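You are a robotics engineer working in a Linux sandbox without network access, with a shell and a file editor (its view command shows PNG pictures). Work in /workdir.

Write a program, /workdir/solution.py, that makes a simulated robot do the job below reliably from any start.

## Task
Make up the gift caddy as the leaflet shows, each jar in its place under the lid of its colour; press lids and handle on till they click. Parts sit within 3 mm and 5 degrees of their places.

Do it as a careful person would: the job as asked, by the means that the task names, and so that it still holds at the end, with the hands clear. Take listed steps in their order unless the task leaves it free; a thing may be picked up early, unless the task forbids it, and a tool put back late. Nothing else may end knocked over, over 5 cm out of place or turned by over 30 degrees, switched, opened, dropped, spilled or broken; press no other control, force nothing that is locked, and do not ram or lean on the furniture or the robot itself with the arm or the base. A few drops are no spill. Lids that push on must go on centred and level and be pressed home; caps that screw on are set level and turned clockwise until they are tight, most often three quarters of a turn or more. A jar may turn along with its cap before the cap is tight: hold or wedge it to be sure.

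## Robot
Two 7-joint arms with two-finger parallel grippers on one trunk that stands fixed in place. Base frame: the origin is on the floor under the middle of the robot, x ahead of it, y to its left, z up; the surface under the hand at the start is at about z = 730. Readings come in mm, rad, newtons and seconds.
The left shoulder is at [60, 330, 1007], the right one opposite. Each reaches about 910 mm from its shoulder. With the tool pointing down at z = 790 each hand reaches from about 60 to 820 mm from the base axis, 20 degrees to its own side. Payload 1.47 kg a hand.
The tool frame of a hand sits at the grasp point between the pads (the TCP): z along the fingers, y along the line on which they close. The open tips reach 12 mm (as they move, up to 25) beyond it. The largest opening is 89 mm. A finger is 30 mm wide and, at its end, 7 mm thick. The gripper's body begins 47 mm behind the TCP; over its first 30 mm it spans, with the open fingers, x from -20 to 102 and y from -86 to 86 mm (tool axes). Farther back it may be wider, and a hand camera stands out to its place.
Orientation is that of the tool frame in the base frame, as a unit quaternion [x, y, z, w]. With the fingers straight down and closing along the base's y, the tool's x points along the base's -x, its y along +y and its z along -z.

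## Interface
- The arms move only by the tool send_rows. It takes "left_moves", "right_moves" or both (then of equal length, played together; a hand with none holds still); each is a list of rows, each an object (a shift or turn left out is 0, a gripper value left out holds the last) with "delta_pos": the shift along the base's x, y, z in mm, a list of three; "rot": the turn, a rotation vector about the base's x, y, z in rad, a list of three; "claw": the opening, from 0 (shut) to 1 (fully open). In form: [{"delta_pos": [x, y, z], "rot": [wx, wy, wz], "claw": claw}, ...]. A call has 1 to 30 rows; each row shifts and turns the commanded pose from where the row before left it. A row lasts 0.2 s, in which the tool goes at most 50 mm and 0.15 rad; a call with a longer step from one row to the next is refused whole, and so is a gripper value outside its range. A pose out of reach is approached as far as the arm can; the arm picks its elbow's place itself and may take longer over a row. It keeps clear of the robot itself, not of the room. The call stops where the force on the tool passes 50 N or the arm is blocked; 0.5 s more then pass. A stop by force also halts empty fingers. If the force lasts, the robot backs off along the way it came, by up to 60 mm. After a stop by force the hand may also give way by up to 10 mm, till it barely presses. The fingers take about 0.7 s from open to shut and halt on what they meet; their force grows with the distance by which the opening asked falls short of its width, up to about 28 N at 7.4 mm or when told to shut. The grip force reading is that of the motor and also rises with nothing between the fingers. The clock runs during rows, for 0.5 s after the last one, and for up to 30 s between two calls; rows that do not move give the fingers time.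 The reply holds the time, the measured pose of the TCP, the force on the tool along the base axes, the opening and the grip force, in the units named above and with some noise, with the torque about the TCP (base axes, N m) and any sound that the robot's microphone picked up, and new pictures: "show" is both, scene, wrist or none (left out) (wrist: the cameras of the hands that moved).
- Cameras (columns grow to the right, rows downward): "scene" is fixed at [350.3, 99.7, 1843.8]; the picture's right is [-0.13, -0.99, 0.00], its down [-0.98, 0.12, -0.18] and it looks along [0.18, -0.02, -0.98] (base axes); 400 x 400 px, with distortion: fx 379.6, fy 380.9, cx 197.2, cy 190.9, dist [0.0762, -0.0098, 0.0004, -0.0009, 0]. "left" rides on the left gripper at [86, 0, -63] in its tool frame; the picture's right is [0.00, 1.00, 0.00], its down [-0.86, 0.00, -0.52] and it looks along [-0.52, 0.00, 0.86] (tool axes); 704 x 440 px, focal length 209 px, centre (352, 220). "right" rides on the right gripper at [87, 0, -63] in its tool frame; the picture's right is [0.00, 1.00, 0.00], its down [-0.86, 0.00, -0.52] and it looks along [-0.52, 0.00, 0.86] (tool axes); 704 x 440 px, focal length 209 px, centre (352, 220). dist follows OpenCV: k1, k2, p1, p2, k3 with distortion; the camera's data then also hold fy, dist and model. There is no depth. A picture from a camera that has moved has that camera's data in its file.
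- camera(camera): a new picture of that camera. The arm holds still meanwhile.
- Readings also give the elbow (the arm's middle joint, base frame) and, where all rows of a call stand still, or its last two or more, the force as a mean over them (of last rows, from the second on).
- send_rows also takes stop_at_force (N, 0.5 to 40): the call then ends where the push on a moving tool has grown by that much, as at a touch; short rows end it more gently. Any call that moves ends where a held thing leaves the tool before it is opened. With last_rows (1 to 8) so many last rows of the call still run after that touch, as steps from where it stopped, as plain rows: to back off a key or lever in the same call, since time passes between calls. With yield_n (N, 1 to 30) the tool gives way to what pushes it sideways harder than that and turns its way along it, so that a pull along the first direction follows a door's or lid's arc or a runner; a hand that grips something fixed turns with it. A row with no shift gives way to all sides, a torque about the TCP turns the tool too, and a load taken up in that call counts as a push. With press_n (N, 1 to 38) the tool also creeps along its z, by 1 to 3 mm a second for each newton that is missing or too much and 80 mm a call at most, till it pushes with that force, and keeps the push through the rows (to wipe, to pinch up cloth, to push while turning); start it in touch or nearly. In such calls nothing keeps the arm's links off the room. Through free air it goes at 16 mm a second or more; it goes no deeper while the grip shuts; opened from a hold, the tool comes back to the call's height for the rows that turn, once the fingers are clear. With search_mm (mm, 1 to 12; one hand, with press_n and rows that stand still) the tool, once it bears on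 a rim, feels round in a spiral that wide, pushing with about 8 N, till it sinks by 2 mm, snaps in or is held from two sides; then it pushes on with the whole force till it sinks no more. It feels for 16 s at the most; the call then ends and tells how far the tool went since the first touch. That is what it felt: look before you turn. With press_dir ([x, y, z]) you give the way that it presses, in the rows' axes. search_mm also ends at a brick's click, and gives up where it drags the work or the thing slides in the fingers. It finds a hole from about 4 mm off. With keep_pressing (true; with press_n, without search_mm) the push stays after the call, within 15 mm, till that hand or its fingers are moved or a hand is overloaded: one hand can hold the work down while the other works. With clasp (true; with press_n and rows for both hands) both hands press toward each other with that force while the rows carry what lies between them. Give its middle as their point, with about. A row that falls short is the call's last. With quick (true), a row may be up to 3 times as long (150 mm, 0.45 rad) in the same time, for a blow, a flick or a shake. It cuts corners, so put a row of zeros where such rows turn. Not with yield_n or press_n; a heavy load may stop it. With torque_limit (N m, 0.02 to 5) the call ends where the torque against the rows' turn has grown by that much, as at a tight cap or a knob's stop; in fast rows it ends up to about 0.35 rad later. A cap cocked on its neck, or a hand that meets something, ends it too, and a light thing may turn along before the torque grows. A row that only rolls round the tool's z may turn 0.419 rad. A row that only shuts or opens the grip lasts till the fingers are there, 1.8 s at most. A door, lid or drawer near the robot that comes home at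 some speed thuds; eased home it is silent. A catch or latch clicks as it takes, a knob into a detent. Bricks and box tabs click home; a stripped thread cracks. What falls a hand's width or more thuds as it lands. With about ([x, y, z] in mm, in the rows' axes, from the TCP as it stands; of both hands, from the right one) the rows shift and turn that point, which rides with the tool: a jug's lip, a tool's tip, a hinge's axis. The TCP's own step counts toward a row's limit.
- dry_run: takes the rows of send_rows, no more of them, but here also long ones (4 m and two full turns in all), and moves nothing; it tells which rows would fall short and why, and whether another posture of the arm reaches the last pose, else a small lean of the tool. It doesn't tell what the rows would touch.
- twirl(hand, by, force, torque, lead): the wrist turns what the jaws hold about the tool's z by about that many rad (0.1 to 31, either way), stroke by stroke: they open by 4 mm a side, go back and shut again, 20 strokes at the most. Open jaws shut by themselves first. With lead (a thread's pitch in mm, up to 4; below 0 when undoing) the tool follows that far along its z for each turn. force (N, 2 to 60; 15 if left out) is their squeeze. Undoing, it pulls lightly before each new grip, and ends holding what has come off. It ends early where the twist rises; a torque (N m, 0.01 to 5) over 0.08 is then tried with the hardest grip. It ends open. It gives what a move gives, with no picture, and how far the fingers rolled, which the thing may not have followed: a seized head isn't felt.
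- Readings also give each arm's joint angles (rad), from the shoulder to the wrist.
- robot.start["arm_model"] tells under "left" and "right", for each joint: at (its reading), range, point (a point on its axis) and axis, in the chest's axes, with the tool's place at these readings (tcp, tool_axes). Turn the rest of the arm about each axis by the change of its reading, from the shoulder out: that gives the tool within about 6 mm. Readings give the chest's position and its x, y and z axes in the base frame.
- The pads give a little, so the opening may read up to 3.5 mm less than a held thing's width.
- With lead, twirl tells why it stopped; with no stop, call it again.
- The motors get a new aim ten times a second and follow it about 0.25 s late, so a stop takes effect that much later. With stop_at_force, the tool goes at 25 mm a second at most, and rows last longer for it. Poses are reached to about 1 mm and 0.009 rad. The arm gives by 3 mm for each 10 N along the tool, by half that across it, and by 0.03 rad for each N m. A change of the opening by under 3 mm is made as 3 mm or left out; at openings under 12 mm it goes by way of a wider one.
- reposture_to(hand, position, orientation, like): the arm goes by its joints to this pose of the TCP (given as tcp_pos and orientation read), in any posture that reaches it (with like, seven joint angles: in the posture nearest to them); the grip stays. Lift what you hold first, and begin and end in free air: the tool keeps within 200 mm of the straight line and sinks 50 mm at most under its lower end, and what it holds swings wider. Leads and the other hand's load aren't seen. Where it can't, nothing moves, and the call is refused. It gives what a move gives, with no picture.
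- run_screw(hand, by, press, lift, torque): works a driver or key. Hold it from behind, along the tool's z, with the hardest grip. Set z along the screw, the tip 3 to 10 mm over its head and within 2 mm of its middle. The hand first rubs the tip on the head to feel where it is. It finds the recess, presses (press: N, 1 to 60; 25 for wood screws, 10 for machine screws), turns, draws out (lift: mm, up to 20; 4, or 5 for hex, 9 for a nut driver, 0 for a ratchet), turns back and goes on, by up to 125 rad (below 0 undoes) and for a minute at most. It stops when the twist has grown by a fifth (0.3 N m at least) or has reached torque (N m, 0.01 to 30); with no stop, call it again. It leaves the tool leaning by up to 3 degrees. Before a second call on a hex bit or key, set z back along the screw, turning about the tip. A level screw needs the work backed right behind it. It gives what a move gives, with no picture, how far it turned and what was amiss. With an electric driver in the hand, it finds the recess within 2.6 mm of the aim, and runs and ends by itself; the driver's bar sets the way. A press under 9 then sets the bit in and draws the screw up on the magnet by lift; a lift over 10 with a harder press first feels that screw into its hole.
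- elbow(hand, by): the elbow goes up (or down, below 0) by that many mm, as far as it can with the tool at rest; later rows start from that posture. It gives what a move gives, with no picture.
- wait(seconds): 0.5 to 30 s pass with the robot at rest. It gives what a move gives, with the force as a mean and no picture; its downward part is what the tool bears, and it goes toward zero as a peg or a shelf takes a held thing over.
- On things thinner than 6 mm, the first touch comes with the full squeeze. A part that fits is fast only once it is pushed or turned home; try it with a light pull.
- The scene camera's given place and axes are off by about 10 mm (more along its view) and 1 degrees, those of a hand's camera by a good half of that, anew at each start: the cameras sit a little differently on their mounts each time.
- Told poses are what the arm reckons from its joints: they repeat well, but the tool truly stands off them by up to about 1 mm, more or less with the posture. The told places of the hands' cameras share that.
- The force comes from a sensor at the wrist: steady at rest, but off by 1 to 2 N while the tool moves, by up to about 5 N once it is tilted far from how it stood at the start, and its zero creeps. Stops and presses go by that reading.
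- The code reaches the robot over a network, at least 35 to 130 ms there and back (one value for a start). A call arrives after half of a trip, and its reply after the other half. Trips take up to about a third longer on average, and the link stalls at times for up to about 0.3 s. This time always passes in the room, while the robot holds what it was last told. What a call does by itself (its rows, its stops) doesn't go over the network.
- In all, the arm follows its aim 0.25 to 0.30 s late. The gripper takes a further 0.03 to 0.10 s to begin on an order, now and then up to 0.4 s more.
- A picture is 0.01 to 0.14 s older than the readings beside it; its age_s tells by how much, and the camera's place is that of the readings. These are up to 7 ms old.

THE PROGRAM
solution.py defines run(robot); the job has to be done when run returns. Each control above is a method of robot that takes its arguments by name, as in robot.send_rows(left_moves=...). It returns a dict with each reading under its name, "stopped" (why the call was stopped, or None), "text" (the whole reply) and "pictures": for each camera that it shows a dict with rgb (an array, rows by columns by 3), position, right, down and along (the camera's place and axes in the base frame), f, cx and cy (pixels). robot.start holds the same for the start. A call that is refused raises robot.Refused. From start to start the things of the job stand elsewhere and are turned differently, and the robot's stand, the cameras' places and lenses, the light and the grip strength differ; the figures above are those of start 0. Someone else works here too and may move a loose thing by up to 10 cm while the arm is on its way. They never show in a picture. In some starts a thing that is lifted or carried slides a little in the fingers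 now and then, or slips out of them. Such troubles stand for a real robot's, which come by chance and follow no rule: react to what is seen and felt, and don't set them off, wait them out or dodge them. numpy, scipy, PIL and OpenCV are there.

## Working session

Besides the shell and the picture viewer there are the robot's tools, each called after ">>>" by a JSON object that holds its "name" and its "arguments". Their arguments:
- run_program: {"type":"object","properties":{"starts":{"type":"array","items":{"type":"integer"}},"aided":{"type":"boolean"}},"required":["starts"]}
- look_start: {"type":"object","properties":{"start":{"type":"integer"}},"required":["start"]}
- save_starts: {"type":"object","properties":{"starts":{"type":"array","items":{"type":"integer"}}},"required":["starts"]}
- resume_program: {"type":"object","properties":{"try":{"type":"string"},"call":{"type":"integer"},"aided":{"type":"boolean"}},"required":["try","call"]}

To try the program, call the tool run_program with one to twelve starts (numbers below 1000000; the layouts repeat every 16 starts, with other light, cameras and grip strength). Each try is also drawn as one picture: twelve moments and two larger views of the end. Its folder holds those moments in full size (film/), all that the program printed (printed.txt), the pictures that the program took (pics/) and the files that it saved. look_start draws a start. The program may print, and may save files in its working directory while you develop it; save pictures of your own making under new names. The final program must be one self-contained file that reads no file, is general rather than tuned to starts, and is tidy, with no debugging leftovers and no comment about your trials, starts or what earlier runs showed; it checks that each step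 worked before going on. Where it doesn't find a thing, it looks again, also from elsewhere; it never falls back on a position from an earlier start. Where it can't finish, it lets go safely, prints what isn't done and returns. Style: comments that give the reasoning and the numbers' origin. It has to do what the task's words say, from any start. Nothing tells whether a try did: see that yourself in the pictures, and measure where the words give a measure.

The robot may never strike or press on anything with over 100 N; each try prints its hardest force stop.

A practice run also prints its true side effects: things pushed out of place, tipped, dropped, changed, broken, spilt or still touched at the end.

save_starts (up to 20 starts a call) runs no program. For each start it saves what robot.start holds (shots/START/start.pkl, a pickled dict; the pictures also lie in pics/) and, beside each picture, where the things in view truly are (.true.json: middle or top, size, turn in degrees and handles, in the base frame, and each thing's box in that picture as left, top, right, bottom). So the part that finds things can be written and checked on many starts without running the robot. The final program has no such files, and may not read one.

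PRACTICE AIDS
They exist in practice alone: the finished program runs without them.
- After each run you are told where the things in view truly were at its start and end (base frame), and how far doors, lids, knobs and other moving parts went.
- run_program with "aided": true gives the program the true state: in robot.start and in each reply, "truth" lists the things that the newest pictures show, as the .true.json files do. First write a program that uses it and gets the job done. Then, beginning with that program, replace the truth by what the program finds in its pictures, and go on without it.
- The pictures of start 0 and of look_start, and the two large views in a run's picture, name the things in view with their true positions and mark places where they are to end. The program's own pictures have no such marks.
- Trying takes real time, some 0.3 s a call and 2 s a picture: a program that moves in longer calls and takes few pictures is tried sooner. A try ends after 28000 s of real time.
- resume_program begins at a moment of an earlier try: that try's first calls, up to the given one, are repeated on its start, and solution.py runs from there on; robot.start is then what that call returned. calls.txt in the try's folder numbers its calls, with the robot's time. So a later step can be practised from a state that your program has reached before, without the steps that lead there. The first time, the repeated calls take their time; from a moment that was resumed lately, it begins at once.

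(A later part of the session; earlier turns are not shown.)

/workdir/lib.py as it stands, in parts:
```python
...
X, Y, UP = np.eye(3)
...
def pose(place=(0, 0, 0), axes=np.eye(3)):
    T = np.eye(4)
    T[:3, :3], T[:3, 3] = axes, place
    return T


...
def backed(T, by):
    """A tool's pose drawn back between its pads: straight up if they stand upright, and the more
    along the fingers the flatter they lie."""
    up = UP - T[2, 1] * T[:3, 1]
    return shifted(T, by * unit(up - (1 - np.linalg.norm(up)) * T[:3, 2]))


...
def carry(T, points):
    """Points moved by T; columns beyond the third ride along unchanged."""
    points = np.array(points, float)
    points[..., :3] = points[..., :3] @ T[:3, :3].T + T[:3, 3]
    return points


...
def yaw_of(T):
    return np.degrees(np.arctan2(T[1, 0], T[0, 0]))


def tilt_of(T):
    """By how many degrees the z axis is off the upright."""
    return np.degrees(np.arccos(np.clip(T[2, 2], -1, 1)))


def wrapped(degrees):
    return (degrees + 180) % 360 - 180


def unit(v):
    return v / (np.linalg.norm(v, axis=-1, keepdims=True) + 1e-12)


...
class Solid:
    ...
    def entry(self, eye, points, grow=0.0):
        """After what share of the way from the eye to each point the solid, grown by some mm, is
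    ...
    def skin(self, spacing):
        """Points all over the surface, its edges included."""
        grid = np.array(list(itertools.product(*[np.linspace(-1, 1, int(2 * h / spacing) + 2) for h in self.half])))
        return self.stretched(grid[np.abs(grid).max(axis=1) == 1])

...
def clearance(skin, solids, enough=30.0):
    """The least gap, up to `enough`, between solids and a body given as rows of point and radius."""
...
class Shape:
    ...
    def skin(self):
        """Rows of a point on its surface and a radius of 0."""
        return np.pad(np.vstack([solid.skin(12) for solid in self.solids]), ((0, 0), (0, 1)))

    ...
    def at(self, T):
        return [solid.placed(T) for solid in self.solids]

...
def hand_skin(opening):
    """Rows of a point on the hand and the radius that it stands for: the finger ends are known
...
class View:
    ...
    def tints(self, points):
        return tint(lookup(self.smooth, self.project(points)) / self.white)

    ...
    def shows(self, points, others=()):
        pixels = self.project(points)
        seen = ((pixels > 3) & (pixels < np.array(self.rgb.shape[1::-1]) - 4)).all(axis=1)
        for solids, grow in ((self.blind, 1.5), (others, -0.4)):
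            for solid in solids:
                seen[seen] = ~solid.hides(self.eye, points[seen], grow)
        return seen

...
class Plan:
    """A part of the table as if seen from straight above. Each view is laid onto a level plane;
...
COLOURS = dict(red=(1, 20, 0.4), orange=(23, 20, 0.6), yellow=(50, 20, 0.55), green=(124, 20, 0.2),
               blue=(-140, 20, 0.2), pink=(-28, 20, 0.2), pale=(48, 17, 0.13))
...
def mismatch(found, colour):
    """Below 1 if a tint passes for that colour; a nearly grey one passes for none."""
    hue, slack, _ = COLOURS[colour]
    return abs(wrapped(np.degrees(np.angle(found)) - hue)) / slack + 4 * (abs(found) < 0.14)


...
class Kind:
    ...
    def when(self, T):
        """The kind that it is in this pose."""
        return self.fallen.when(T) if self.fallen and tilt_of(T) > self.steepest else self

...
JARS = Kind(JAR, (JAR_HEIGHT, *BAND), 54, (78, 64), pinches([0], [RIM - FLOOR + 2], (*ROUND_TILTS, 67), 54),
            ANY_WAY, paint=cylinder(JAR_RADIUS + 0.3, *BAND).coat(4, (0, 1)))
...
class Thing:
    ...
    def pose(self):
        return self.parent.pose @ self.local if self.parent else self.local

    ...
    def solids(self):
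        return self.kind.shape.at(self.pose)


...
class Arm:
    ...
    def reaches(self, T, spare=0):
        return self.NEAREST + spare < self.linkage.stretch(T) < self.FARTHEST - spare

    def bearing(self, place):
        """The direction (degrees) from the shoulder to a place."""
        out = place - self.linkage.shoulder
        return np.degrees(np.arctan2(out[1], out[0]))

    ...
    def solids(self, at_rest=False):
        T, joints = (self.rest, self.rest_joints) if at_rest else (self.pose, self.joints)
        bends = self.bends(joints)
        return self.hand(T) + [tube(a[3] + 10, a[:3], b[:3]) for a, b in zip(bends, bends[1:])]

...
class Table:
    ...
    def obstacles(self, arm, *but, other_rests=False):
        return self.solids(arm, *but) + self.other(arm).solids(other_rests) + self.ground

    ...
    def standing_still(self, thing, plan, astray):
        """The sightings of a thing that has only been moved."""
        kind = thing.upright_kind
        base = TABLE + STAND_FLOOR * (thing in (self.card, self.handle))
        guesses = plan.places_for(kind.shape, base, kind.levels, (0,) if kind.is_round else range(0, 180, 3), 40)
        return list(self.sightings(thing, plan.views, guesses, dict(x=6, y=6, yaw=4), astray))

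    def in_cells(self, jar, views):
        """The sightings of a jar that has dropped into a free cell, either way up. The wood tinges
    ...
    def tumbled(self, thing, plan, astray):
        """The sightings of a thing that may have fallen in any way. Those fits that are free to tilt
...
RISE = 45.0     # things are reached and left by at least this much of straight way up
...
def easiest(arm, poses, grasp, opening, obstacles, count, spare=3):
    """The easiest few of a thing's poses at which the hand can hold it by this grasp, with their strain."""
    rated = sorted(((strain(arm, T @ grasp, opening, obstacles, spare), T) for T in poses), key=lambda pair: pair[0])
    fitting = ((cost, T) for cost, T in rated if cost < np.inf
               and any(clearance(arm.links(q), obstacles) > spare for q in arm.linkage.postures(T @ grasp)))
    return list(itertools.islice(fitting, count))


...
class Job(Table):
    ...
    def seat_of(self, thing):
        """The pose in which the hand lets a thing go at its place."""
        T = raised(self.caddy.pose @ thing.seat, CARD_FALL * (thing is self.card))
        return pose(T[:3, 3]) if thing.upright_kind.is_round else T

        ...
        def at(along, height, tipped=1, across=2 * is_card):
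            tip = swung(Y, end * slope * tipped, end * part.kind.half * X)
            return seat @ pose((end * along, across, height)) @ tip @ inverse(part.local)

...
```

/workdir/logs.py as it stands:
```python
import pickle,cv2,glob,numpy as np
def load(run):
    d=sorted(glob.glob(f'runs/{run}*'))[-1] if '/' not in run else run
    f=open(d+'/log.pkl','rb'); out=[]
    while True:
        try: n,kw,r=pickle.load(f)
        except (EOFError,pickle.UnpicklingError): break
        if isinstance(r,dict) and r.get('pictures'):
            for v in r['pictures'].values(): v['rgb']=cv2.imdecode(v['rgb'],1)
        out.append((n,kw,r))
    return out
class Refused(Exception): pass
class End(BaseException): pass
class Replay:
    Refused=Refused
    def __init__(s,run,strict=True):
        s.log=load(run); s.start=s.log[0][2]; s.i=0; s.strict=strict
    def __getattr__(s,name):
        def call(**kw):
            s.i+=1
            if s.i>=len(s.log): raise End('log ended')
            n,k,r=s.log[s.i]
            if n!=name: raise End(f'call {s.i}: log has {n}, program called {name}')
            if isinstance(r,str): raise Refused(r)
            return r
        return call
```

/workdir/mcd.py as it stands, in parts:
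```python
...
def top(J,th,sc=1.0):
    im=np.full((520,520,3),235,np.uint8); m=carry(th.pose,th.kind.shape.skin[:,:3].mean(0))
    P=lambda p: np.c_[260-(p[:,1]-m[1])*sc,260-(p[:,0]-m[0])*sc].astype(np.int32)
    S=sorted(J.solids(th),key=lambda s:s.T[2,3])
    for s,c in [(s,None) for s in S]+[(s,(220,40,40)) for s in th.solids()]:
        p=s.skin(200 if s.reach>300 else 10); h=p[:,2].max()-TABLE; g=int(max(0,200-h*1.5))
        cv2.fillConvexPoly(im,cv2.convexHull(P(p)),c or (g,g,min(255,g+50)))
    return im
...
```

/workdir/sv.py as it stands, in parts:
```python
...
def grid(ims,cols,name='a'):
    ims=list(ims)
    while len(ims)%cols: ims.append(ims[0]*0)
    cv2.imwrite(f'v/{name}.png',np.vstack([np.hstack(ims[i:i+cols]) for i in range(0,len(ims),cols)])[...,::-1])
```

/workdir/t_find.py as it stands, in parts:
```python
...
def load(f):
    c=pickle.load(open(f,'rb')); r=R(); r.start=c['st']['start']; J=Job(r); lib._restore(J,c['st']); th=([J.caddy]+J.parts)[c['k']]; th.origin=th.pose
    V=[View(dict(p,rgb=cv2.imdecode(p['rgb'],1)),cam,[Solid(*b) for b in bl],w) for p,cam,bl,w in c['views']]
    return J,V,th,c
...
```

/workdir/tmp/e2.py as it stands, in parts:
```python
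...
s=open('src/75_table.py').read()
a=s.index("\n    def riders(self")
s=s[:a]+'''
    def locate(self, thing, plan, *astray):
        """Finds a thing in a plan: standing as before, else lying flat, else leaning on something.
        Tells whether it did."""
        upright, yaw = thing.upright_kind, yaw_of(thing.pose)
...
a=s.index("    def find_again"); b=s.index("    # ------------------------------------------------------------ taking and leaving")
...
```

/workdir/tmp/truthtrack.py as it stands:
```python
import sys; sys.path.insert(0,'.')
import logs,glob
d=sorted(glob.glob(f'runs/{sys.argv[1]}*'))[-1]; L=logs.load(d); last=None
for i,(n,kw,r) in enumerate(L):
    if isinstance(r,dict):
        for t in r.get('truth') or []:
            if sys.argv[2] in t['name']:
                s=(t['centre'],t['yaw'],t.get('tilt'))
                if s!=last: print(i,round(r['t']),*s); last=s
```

View /workdir/v/a.png

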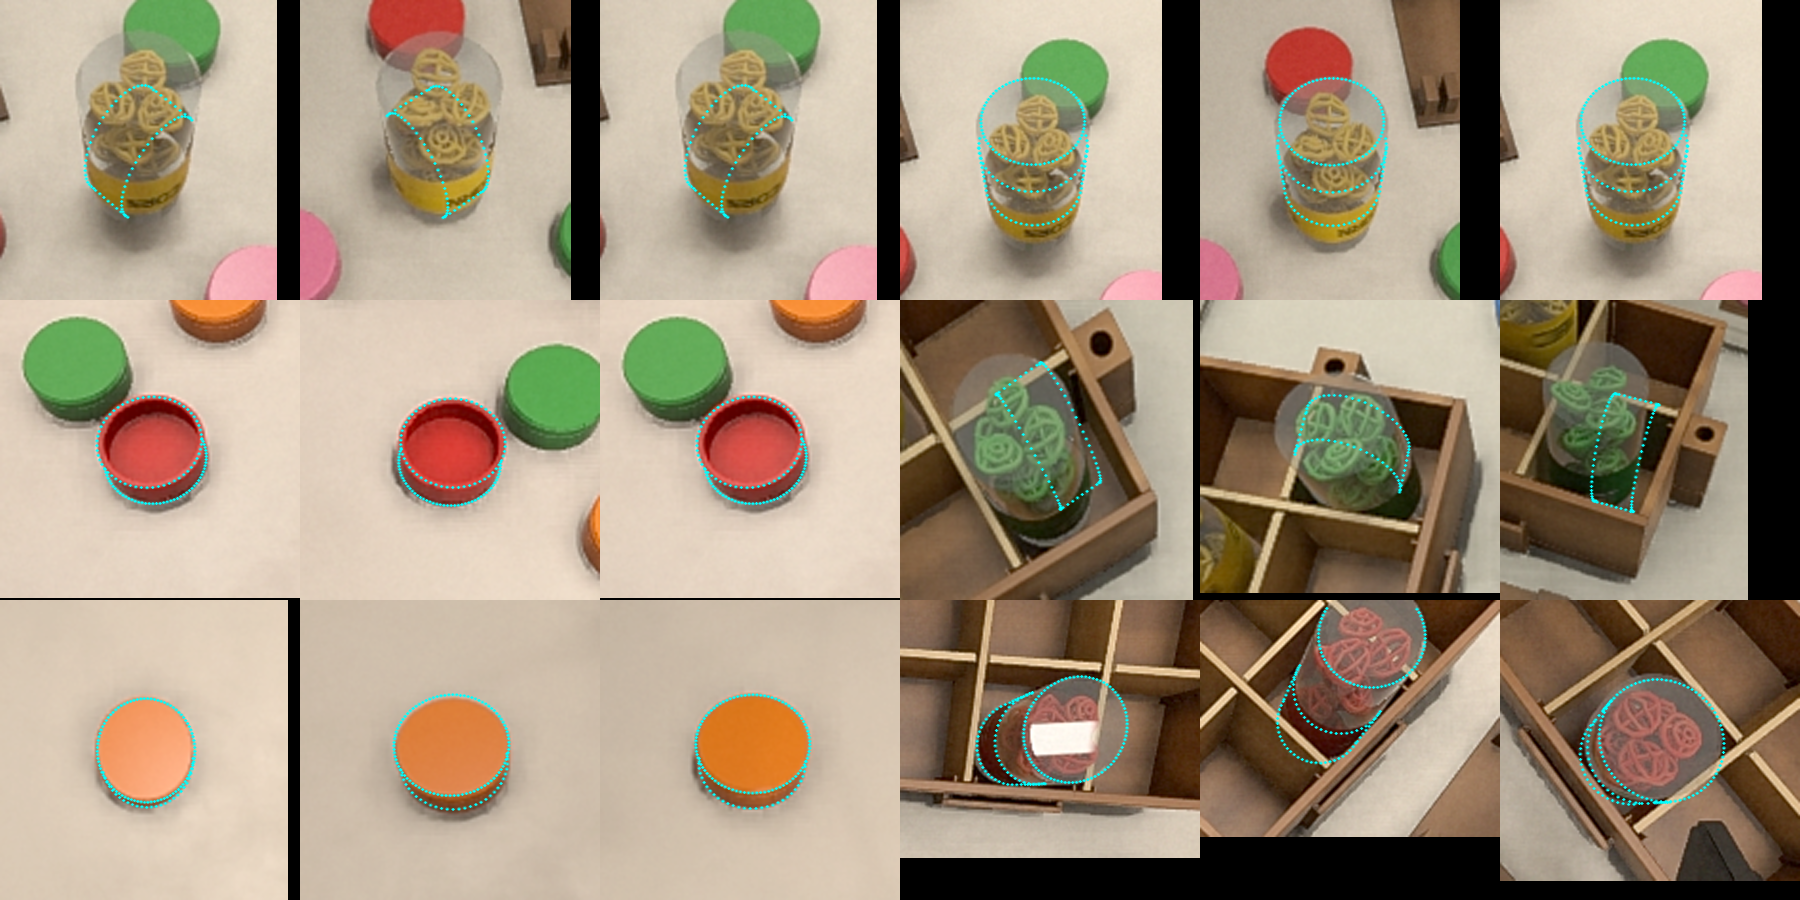

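```bash
cd /workdir && cat > tmp/cand.py <<'E'
import sys; sys.path.insert(0,'.')
from t_find import *
lib.dbg=lambda *a,**k:None
F=sorted(glob.glob('tmp/cases/*'))[int(sys.argv[1])::2]; out=[]
for f in F:
    J,V,th,c=load(f)
    if th not in J.jars or ('025_start16' in f and 'pink' in th.name and f[-7:-4]>'220'): continue
    plan=Plan(V,c['looked'][:2]-250,c['looked'][:2]+250); tr=c['truth'][0]
    for src,found in (('still',J.standing_still(th,plan,())),('cell',list(J.in_cells(th,V))),('tumb',J.tumbled(th,plan,()))):
        for m,T in found:
            k=JARS.when(T); pts,fac=carry(T,k.paint[:,:3]),unit(k.paint[:,3:])@T[:3,:3].T; S=k.shape.at(T)+J.solids(th)
            t=np.concatenate([v.tints(pts)[v.shows(pts,S)&((unit(v.eye-pts)*fac).sum(1)>.2)] for v in V])
            if not len(t): continue
            med=np.median(t.real)+1j*np.median(t.imag)
            e=min(np.linalg.norm(carry(Q,35*UP)-tr['centre']) for Q in (T,T@JARS.fallen.flip)[:1+(k is JARS.fallen)]); dt=abs(tilt_of(T)-tr['tilt']) if 'tilt' in tr else 0
            P=carry(T,k.shape.skin[:,:3]); mid=P.mean(0); cut=np.min([s.entry(mid,P) for s in J.solids(th)],axis=0)
            out.append((f[10:-4],th.colour,src,m,e,dt,abs(med),np.percentile(np.abs(t-med),50),np.percentile(np.abs(t-med),75),np.mean((mismatch(t,th.colour)<1)&(np.abs(t)>COLOURS[th.colour][2])),np.mean(cut<.7),len(t)))
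pickle.dump(out,open(f'tmp/cand{sys.argv[1]}.pkl','wb'))
E
export OMP_NUM_THREADS=1; python tmp/cand.py 0 & python tmp/cand.py 1; wait; cat > tmp/cand2.py <<'E'
import pickle,numpy as np
O=pickle.load(open('tmp/cand0.pkl','rb'))+pickle.load(open('tmp/cand1.pkl','rb'))
f=lambda r:' '.join(f'{x:5.2f}' for x in r)
for src in('still','cell','tumb'):
  for nm,sel in (('true',lambda o:o[4]<5 and o[5]<8),('false',lambda o:o[4]>9 or o[5]>15)):
    A=np.array([(o[3],*o[6:11]) for o in O if o[2]==src and sel(o)]); print(src,nm,len(A),'merit sat mad50 mad75 cover cut')
    if len(A):
        for p in (0,10,50,90,100): print('   ',p,f(np.percentile(A,p,axis=0)))
E
python tmp/cand2.py
```

```text
still true 8 merit sat mad50 mad75 cover cut
    0  0.47  0.39  0.03  0.06  0.43  0.00
    10  0.48  0.40  0.03  0.06  0.68  0.00
    50  0.55  0.58  0.10  0.16  0.89  0.00
    90  0.65  0.63  0.15  0.20  0.98  0.00
    100  0.72  0.68  0.15  0.21  1.00  0.00
still false 6 merit sat mad50 mad75 cover cut
    0  0.41  0.30  0.18  0.28  0.26  0.00
    10  0.42  0.30  0.18  0.28  0.27  0.00
    50  0.44  0.31  0.19  0.29  0.28  0.00
    90  0.45  0.38  0.26  0.59  0.34  0.50
    100  0.45  0.43  0.33  0.88  0.39  1.00
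cell true 12 merit sat mad50 mad75 cover cut
    0  0.40  0.47  0.07  0.11  0.00  0.00
    10  0.47  0.51  0.08  0.12  0.00  0.00
    50  0.54  0.57  0.25  0.33  0.13  0.00
    90  0.64  0.67  0.27  0.38  0.33  0.00
    100  0.68  0.80  0.29  0.42  0.89  0.00
cell false 10 merit sat mad50 mad75 cover cut
    0  0.41  0.34  0.10  0.15  0.00  0.00
    10  0.43  0.35  0.10  0.15  0.00  0.00
    50  0.46  0.39  0.19  0.28  0.04  0.00
    90  0.50  0.43  0.21  0.31  0.14  0.00
    100  0.52  0.50  0.23  0.31  0.60  0.00
tumb true 535 merit sat mad50 mad75 cover cut
    0  0.04  0.30  0.03  0.06  0.51  0.00
    10  0.42  0.51  0.06  0.10  0.67  0.00
    50  0.61  0.69  0.09  0.14  0.91  0.00
    90  0.76  0.76  0.11  0.19  0.98  0.00
    100  0.87  0.78  0.21  0.33  1.00  0.05
tumb false 184 merit sat mad50 mad75 cover cut
    0 -0.25  0.15  0.04  0.09  0.10  0.00
    10  0.14  0.26  0.06  0.14  0.15  0.00
    50  0.26  0.29  0.07  0.23  0.58  0.00
    90  0.44  0.41  0.14  0.27  0.73  0.11
    100  0.51  0.66  0.26  0.34  0.84  0.39
```

```bash
cd /workdir && cat > tmp/cand2.py <<'E'
import pickle,numpy as np
O=pickle.load(open('tmp/cand0.pkl','rb'))+pickle.load(open('tmp/cand1.pkl','rb'))
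for nm,F in (('plain',lambda o:o[3]),('sat.5',lambda o:o[3]*min(1,o[6]/.5)),('sat.6',lambda o:o[3]*min(1,o[6]/.6)),('add',lambda o:o[3]+.5*(min(o[6],.6)-.5))):
    bad=[];tm=[];fm=[]
    for c in sorted({o[0] for o in O}):
        C=[o for o in O if o[0]==c]; b=max(C,key=F)
        if b[4]>7 or b[5]>10: bad.append((c[2:].replace('start',''),b[1],b[2],round(float(F(b)),2),round(b[4]),round(b[5])))
        else: tm.append(F(b))
        fm+=[max([F(o) for o in C if o[4]>9 or o[5]>15],default=0)]
    print(nm,len(tm),'true',np.sort(tm)[:8].round(2),'false',np.sort(fm)[-8:].round(2),bad)
for col in ('red','yellow','green','pink','blue','orange'): print(col,np.percentile([o[6] for o in O if o[1]==col and o[4]<5 and o[5]<8],(0,10,50)).round(2))
E
python tmp/cand2.py
```

```text
plain 72 true [0.46 0.46 0.47 0.48 0.48 0.5  0.5  0.52] false [0.47 0.48 0.48 0.49 0.49 0.5  0.51 0.52] [('3_20_206', 'yellow', 'tumb', 0.43, 10, 90), ('3_20_214', 'yellow', 'still', 0.44, 0, 180), ('3_20_230', 'yellow', 'tumb', 0.45, 11, 90), ('5_16_140', 'yellow', 'tumb', 0.49, 11, 0), ('5_19_308', 'green', 'tumb', 0.47, 21, 90), ('5_19_350', 'green', 'tumb', 0.5, 15, 90), ('5_19_392', 'green', 'tumb', 0.48, 21, 90)]
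sat.5 78 true [0.4  0.41 0.41 0.42 0.43 0.46 0.46 0.47] false [0.38 0.38 0.39 0.4  0.41 0.41 0.48 0.49] [('5_16_140', 'yellow', 'tumb', 0.49, 11, 0)]
sat.6 78 true [0.35 0.39 0.39 0.41 0.41 0.41 0.42 0.43] false [0.31 0.32 0.33 0.34 0.34 0.35 0.4  0.42] [('5_16_140', 'yellow', 'tumb', 0.42, 11, 0)]
add 78 true [0.45 0.46 0.46 0.48 0.48 0.48 0.5  0.51] false [0.41 0.41 0.43 0.45 0.46 0.47 0.48 0.5 ] [('5_16_140', 'yellow', 'tumb', 0.5, 11, 0)]
red [0.42 0.6  0.69]
yellow [0.65 0.68 0.73]
green [0.3  0.41 0.5 ]
pink [0.36 0.4  0.4 ]
blue [0.33 0.5  0.54]
orange [0.57 0.61 0.64]
```

```bash
cd /workdir && cat > tmp/h2.py <<'E'
import sys; sys.path.insert(0,'.')
from rp import *
J,L=at('025_start29',545); a=J.arms[0]
print(a.joints.round(2),J.lids[1].pose[:3,3],J.seat_of(J.lids[1])[:3,3],J.arms[1].pose[:3,3])
for i in range(546,551):
    r=L[i][2]; M=L[i][1].get('left_moves'); p=np.array(L[i-1][2]['left_tcp_pos'])
    print(i,L[i][0],len(M or ()),'aim',p+np.sum([m.get('delta_pos',[0,0,0]) for m in M],axis=0) if M else L[i][1],'got',r['left_tcp_pos'],r['left_force'],np.round(r['left_joint angles'],2).tolist(),r['left_elbow'],r['left_opening'],r['text'][:0])
print(L[546][2]['text'][:600])
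print([(t.name,t.pose[:3,3].round().tolist()) for t in J.jars])
E
OMP_NUM_THREADS=1 python tmp/h2.py; python tmp/truthtrack.py 025_start29 'yellow jar lid' | tail -12; python tmp/truthtrack.py 025_start29 'yellow cracker' | tail -6;  awk '$1>=508 && $1<=535' runs/025_start29/dbg.txt | grep -v -E "candidate|cost" | cut -c1-150
```

```text
[ 0.6  0.6  0.   1.9 -0.   0.5  0.1] [550.8   2.7 730. ] [775.4 155.3 796. ] [ 350.  -320.3  980.4]
546 send_rows 16 aim [716.6 171.  864.2] got [723.8, 166.2, 897.4] [-1.9, -1.0, 34.9] [0.27, 0.67, -0.06, 1.34, 0.09, 0.95, -0.08] [275.8, 273.1, 1202.9] 58.5 
547 send_rows 3 aim [723.8 166.2 922.4] got [719.1, 168.9, 898.6] [0.9, -0.4, 11.1] [0.29, 0.66, -0.07, 1.35, 0.07, 0.97, -0.06] [273.9, 270.9, 1205.1] 58.5 
548 send_rows 6 aim [716.6 171.  864.2] got [723.6, 165.0, 898.6] [0.6, -0.1, 2.8] [0.27, 0.68, -0.05, 1.32, 0.09, 0.98, -0.08] [277.9, 273.0, 1202.0] 58.5 
549 send_rows 3 aim [723.6 165.  923.6] got [723.0, 166.4, 921.8] [0.4, 0.4, -0.3] [0.27, 0.66, -0.05, 1.29, 0.08, 1.03, -0.07] [274.2, 274.0, 1206.7] 58.5 
550 send_rows 6 aim [716.6 171.  864.2] got [722.8, 165.7, 897.0] [-3.1, -1.0, 35.0] [0.26, 0.68, -0.05, 1.33, 0.08, 0.96, -0.08] [277.0, 274.0, 1202.1] 58.5 
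t: 1230.0
left_tcp_pos: [723.8, 166.2, 897.4]
left_orientation: [0.987, -0.13, 0.086, 0.028]
left_force: [-1.9, -1.0, 34.9]
left_wrist_torque: [-0.93, 0.67, -0.02]
left_opening: 58.5
left_finger_force: 27.6
left_joint angles: [0.274, 0.674, -0.061, 1.342, 0.093, 0.951, -0.079]
left_elbow: [275.8, 273.1, 1202.9]
right_tcp_pos: [348.9, -320.3, 980.6]
right_orientation: [0.996, -0.002, 0.089, -0.001]
right_force: [-0.1, -0.1, -0.8]
right_wrist_torque: [0.03, -0.03, 0.0]
right_opening: 68.5
right_finger_force: 0.0
right_joint angles: [0.042, -0.815, -0.003, 2.712, -0.009, 1.068, 0.045]
right_elbow
[('red jar', [917.0, 253.0, 730.0]), ('yellow jar', [776.0, 156.0, 736.0]), ('green jar', [766.0, 84.0, 736.0]), ('pink jar', [713.0, 235.0, 736.0]), ('blue jar', [705.0, 164.0, 806.0]), ('orange jar', [695.0, 91.0, 736.0])]
555 1255 [776.0, 156.0, 883.0] 151.0 57
556 1260 [722.0, 168.0, 882.0] 152.0 46
557 1261 [722.0, 169.0, 882.0] 152.0 46
558 1264 [723.0, 169.0, 882.0] 153.0 45
559 1266 [723.0, 168.0, 882.0] 153.0 45
560 1266 [722.0, 168.0, 882.0] 153.0 44
561 1269 [750.0, 162.0, 874.0] 155.0 15
562 1270 [750.0, 162.0, 896.0] 155.0 16
563 1272 [750.0, 162.0, 921.0] 155.0 16
564 1285 [552.0, 5.0, 787.0] -115.0 16
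565 1287 [552.0, 5.0, 762.0] -115.0 16
566 1288 [548.0, 11.0, 737.0] -114.0 0
561 1269 [781.0, 154.0, 771.0] 157.0 0
629 1418 [781.0, 154.0, 771.0] 158.0 0
638 1432 [781.0, 154.0, 771.0] 157.0 0
677 1533 [782.0, 154.0, 771.0] 157.0 0
678 1534 [782.0, 154.0, 771.0] 157.0 1
679 1536 [782.0, 154.0, 771.0] 157.0 0
508  1139   fit caddy: 0.77 [-0.6 -0.2  0. ] [ 0.  0. -0.]  ERR [-0.3  0.1  0. ]
508  1139   fit orange jar: 0.73 [-0.  -0.6  0. ] [ 0.  0.  0.]  ERR [-0.   0.4  0. ]
508  1139 RESULT ok orange jar
508  1139 aside yellow lid
514  1154   fit yellow lid: 0.67 [-0.3 -0.1  0. ] [ 0.  0.  0.]  ERR [ 0.3 -0.7  0. ]
516  1158   gripped 58.1 [-0. -0.  0.] [-0.2 -0.2  0.1]
518  1162    DROPPED yellow lid 4 82.9
518  1162 TROUBLE the yellow lid slipped out of the fingers
518  1162 find again yellow lid
527  1182   merits [0.77]
527  1182 found yellow lid 0 [723. -98. 730.]  ERR [ 0.8 -0.2  0. ]
527  1182 aside yellow lid
532  1196   fit yellow lid: 0.82 [ 0.  -0.6  0. ] [ 0.  0. -0.]  ERR [ 0.9 -0.8  0. ]
534  1201   gripped 57.7 [ 0.4 -0.   0.1] [ 0.1  0.  -0.1]
```

```bash
cd /workdir && cat mcd.py; python tmp/truthtrack.py 025_start19 'red cracker' | head -40 | awk '{printf "%s | ", $0}'; awk '$1>=105 && $1<=208' runs/025_start19/dbg.txt | grep -E "drag|touch|wiped" | cut -c1-120
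```

```text
from mc import *
def top(J,th,sc=1.0):
    im=np.full((520,520,3),235,np.uint8); m=carry(th.pose,th.kind.shape.skin[:,:3].mean(0))
    P=lambda p: np.c_[260-(p[:,1]-m[1])*sc,260-(p[:,0]-m[0])*sc].astype(np.int32)
    S=sorted(J.solids(th),key=lambda s:s.T[2,3])
    for s,c in [(s,None) for s in S]+[(s,(220,40,40)) for s in th.solids()]:
        p=s.skin(200 if s.reach>300 else 10); h=p[:,2].max()-TABLE; g=int(max(0,200-h*1.5))
        cv2.fillConvexPoly(im,cv2.convexHull(P(p)),c or (g,g,min(255,g+50)))
    return im
if __name__=='__main__':
  ims=[]
  for seed in map(int,sys.argv[2:]):
    J,th,f=landing(sys.argv[1],seed); ims.append(top(J,th)); cv2.putText(ims[-1],str(seed),(5,30),0,1,(0,0,0),2)
    for kind in filter(None,(th.kind,th.kind.spare)):
      for arm in J.arms:
        ob=J.obstacles(arm,th,other_rests=True); o=[]
        for g in kind.grasps:
            T=th.pose@g; tw=abs(wrapped(yaw_of(T)-arm.bearing(T[:3,3]))); lean=180-tilt_of(T)
            if not(arm.reaches(T,3) and arm.reaches(backed(T,RISE),3)) or tw+3>(168 if lean<10 else 133): continue
            sk=hand_skin(kind.gaps[0]); gap,who=min((clearance(carry(backed(T,h),sk),[s],12),i) for h in (0,15,45) for i,s in enumerate(ob))
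            s=ob[who]; z=0
            if gap<1.1: z=sk[np.argmin(s.distance(carry(T,sk[:,:3]))-sk[:,3]),2]
            o.append(f'{lean:.0f}/{tw:.0f}:{gap:.0f}'+(f'@{z:.0f}' if gap<1.1 else '' if easiest(arm,[th.pose],g,kind.gaps[0],ob,1) else 'L'))
        print(seed,kind.width,arm.side[0],*o)
  grid(ims,3)
0 0 [891.0, 326.0, 765.0] 104.0 0 | 103 244 [891.0, 327.0, 765.0] 104.0 0 | 104 246 [868.0, 299.0, 757.0] 126.0 90 | 117 277 [868.0, 300.0, 757.0] 125.0 90 | 118 281 [859.0, 353.0, 757.0] 163.0 90 | 133 319 [859.0, 403.0, 756.0] 164.0 90 | 147 353 [839.0, 416.0, 757.0] 163.0 90 | 148 354 [841.0, 416.0, 757.0] 163.0 90 | 158 393 [842.0, 415.0, 757.0] 163.0 90 | 159 397 [826.0, 422.0, 756.0] 163.0 90 | 173 428 [805.0, 419.0, 756.0] -17.0 90 | 186 469 [786.0, 433.0, 756.0] -17.0 90 | 198 499 [767.0, 446.0, 757.0] -16.0 91 | 199 500 [767.0, 446.0, 756.0] -17.0 90 | 114   270   drag left [ 864.3  294.1  809.2] [ 0.2  1.   0. ] 45 0 16.0
117   277    touch [ 0.3 -1.2  2.2] [ 0.  -0.3  0.8]
118   281    wiped [ 12.   47.4 -10. ] [ 0.1 -0.3  0. ]
129   308   drag left [ 862.1  349.6  810.6] [-0.1  1.   0. ] 30 0 1.7
132   315    touch [ 0.4 -0.2  1.6] [-0.1  0.2  0.3]
133   319    wiped [-1.1 50.6  1.5] [-0.4  0.3  5.2]
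143   342   drag left [ 870.4  405.2  808.9] [-0.9  0.4  0. ] 30 0 10.2
146   349    touch [ 0.3 -0.1  2.3] [ 0.2  0.   0.7]
147   353    wiped [-44.5  21.4  -1.1] [-0.4  0.   2.2]
155   370   drag left [ 836.4  410.5  821.3] [-0.9  0.4  0. ] 30 0 9.8
158   393    touch [ 0.2  0.2 -9. ] [ 0.   0.   0.4]
159   397    wiped [-46.7  18.  -23.9] [ 0.  -0.4  0.1]
169   416   drag left [ 838.2  427.3  808.4] [-1.   0.1  0. ] 30 0 9.9
172   424    touch [ 0.3 -0.2  2.6] [-0.3  0.   0.3]
173   428    wiped [-49.4   6.1  -1.8] [-0.3  0.1 -0.3]
182   450   drag left [ 820.7  419.   809.1] [-0.7  0.7  0. ] 15 0 7.2
185   465    touch [ 0.6  0.2  1. ] [-0.2  0.   0.8]
186   469    wiped [-33.7  38.   -0.5] [-0.6  0.5  2.9]
194   487   drag left [ 802.   433.6  809.5] [-0.7  0.7  0. ] 15 0 6.8
197   495    touch [ 1.2  0.2  0.8] [ 0.2  0.4  0.9]
198   499    wiped [-32.8  36.   -0.7] [-0.1 -0.3  1.4]
```

```bash
cd /workdir && cat > tmp/h3.py <<'E'
import sys; sys.path.insert(0,'.')
from rp import *
from mcd import top
lib.dbg=lambda *a,**k:None
def why(J,th):
    for kind in filter(None,(th.kind,th.kind.spare)):
      for arm in J.arms[:1]:
        ob=J.obstacles(arm,th,other_rests=True); o=[]
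        for g in kind.grasps:
            T=th.pose@g; tw=abs(wrapped(yaw_of(T)-arm.bearing(T[:3,3]))); lean=180-tilt_of(T)
            if not(arm.reaches(T,3) and arm.reaches(backed(T,RISE),3)): o.append('R'); continue
            if tw+3>(168 if lean<10 else 133): o.append('T'); continue
            sk=hand_skin(kind.gaps[0]); gap,who=min((clearance(carry(backed(T,h),sk),[s],12),i) for h in (0,15,45) for i,s in enumerate(ob))
            o.append(f'{lean:.0f}/{tw:.0f}:{gap:.0f}'+(f'#{who}' if gap<1.1 else '' if easiest(arm,[th.pose],g,kind.gaps[0],ob,1) else 'L'))
        print('  ',kind.width,arm.side[0],*o)
ims=[]
for run,n,k in [('025_start19',n,3) for n in (114,129,169,208)]+[('025_start22',398,5),('025_start19',505,8)]:
    J,L=at(run,n); th=J.parts[k]; ims.append(top(J,th)); print(run,n,th.pose[:3,3],th.pose[:3,2])
    if k!=8: why(J,th)
grid(ims,3)
E
OMP_NUM_THREADS=1 python tmp/h3.py
```

```text
025_start19 114 [839.4 277.9 755.8] [0.8 0.6 0. ]
   54 l R R R R R R R R R T R R R R R R R R R R R T R T R R R R
   70 l R R R R R R R R R R R R
025_start19 129 [849.9 317.7 755.8] [0.3 1.  0. ]
   54 l R R R R R R R R R R R R R R R R R R R R R R R R R R R R
   70 l R R R R R R R R 30/18:-5#36 45/18:-5#36 58/19:-12#26 R
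025_start19 169 [816.6 386.8 755.5] [ 0.3  1.  -0. ]
   54 l R R R R R R R R R R R R R R R R R R R R R R R R R R R R
   70 l R R R R R R R R 30/23:2 45/23:-9#27 58/23:-20#26 R
025_start19 208 [757.7 411.2 754.7] [0.3 1.  0. ]
   54 l R R R 11/116:-2#27 R 21/116:-8#27 R 33/116:-10#27 R 45/115:-17#26 16/64:-7#8 R 31/64:-7#27 R R R R 11/115:-3#27 R 21/115:-9#27 R 33/115:-13#26 R 45/114:-19#26 16/65:-4#27 R 31/65:-12#26 R
   70 l R R R R R T R 15/26:-12#26 30/27:-18#26 45/27:-25#26 58/27:-28#26 R
025_start22 398 [942.5 485.7 756.3] [-0.3 -1.  -0. ]
   54 l R R R R R R R R R R R R R R R R R R R R R R R R R R R R
   70 l R R R R R R R R R R R R
025_start19 505 [486.6 381.3 730. ] [0. 0. 1.]
```

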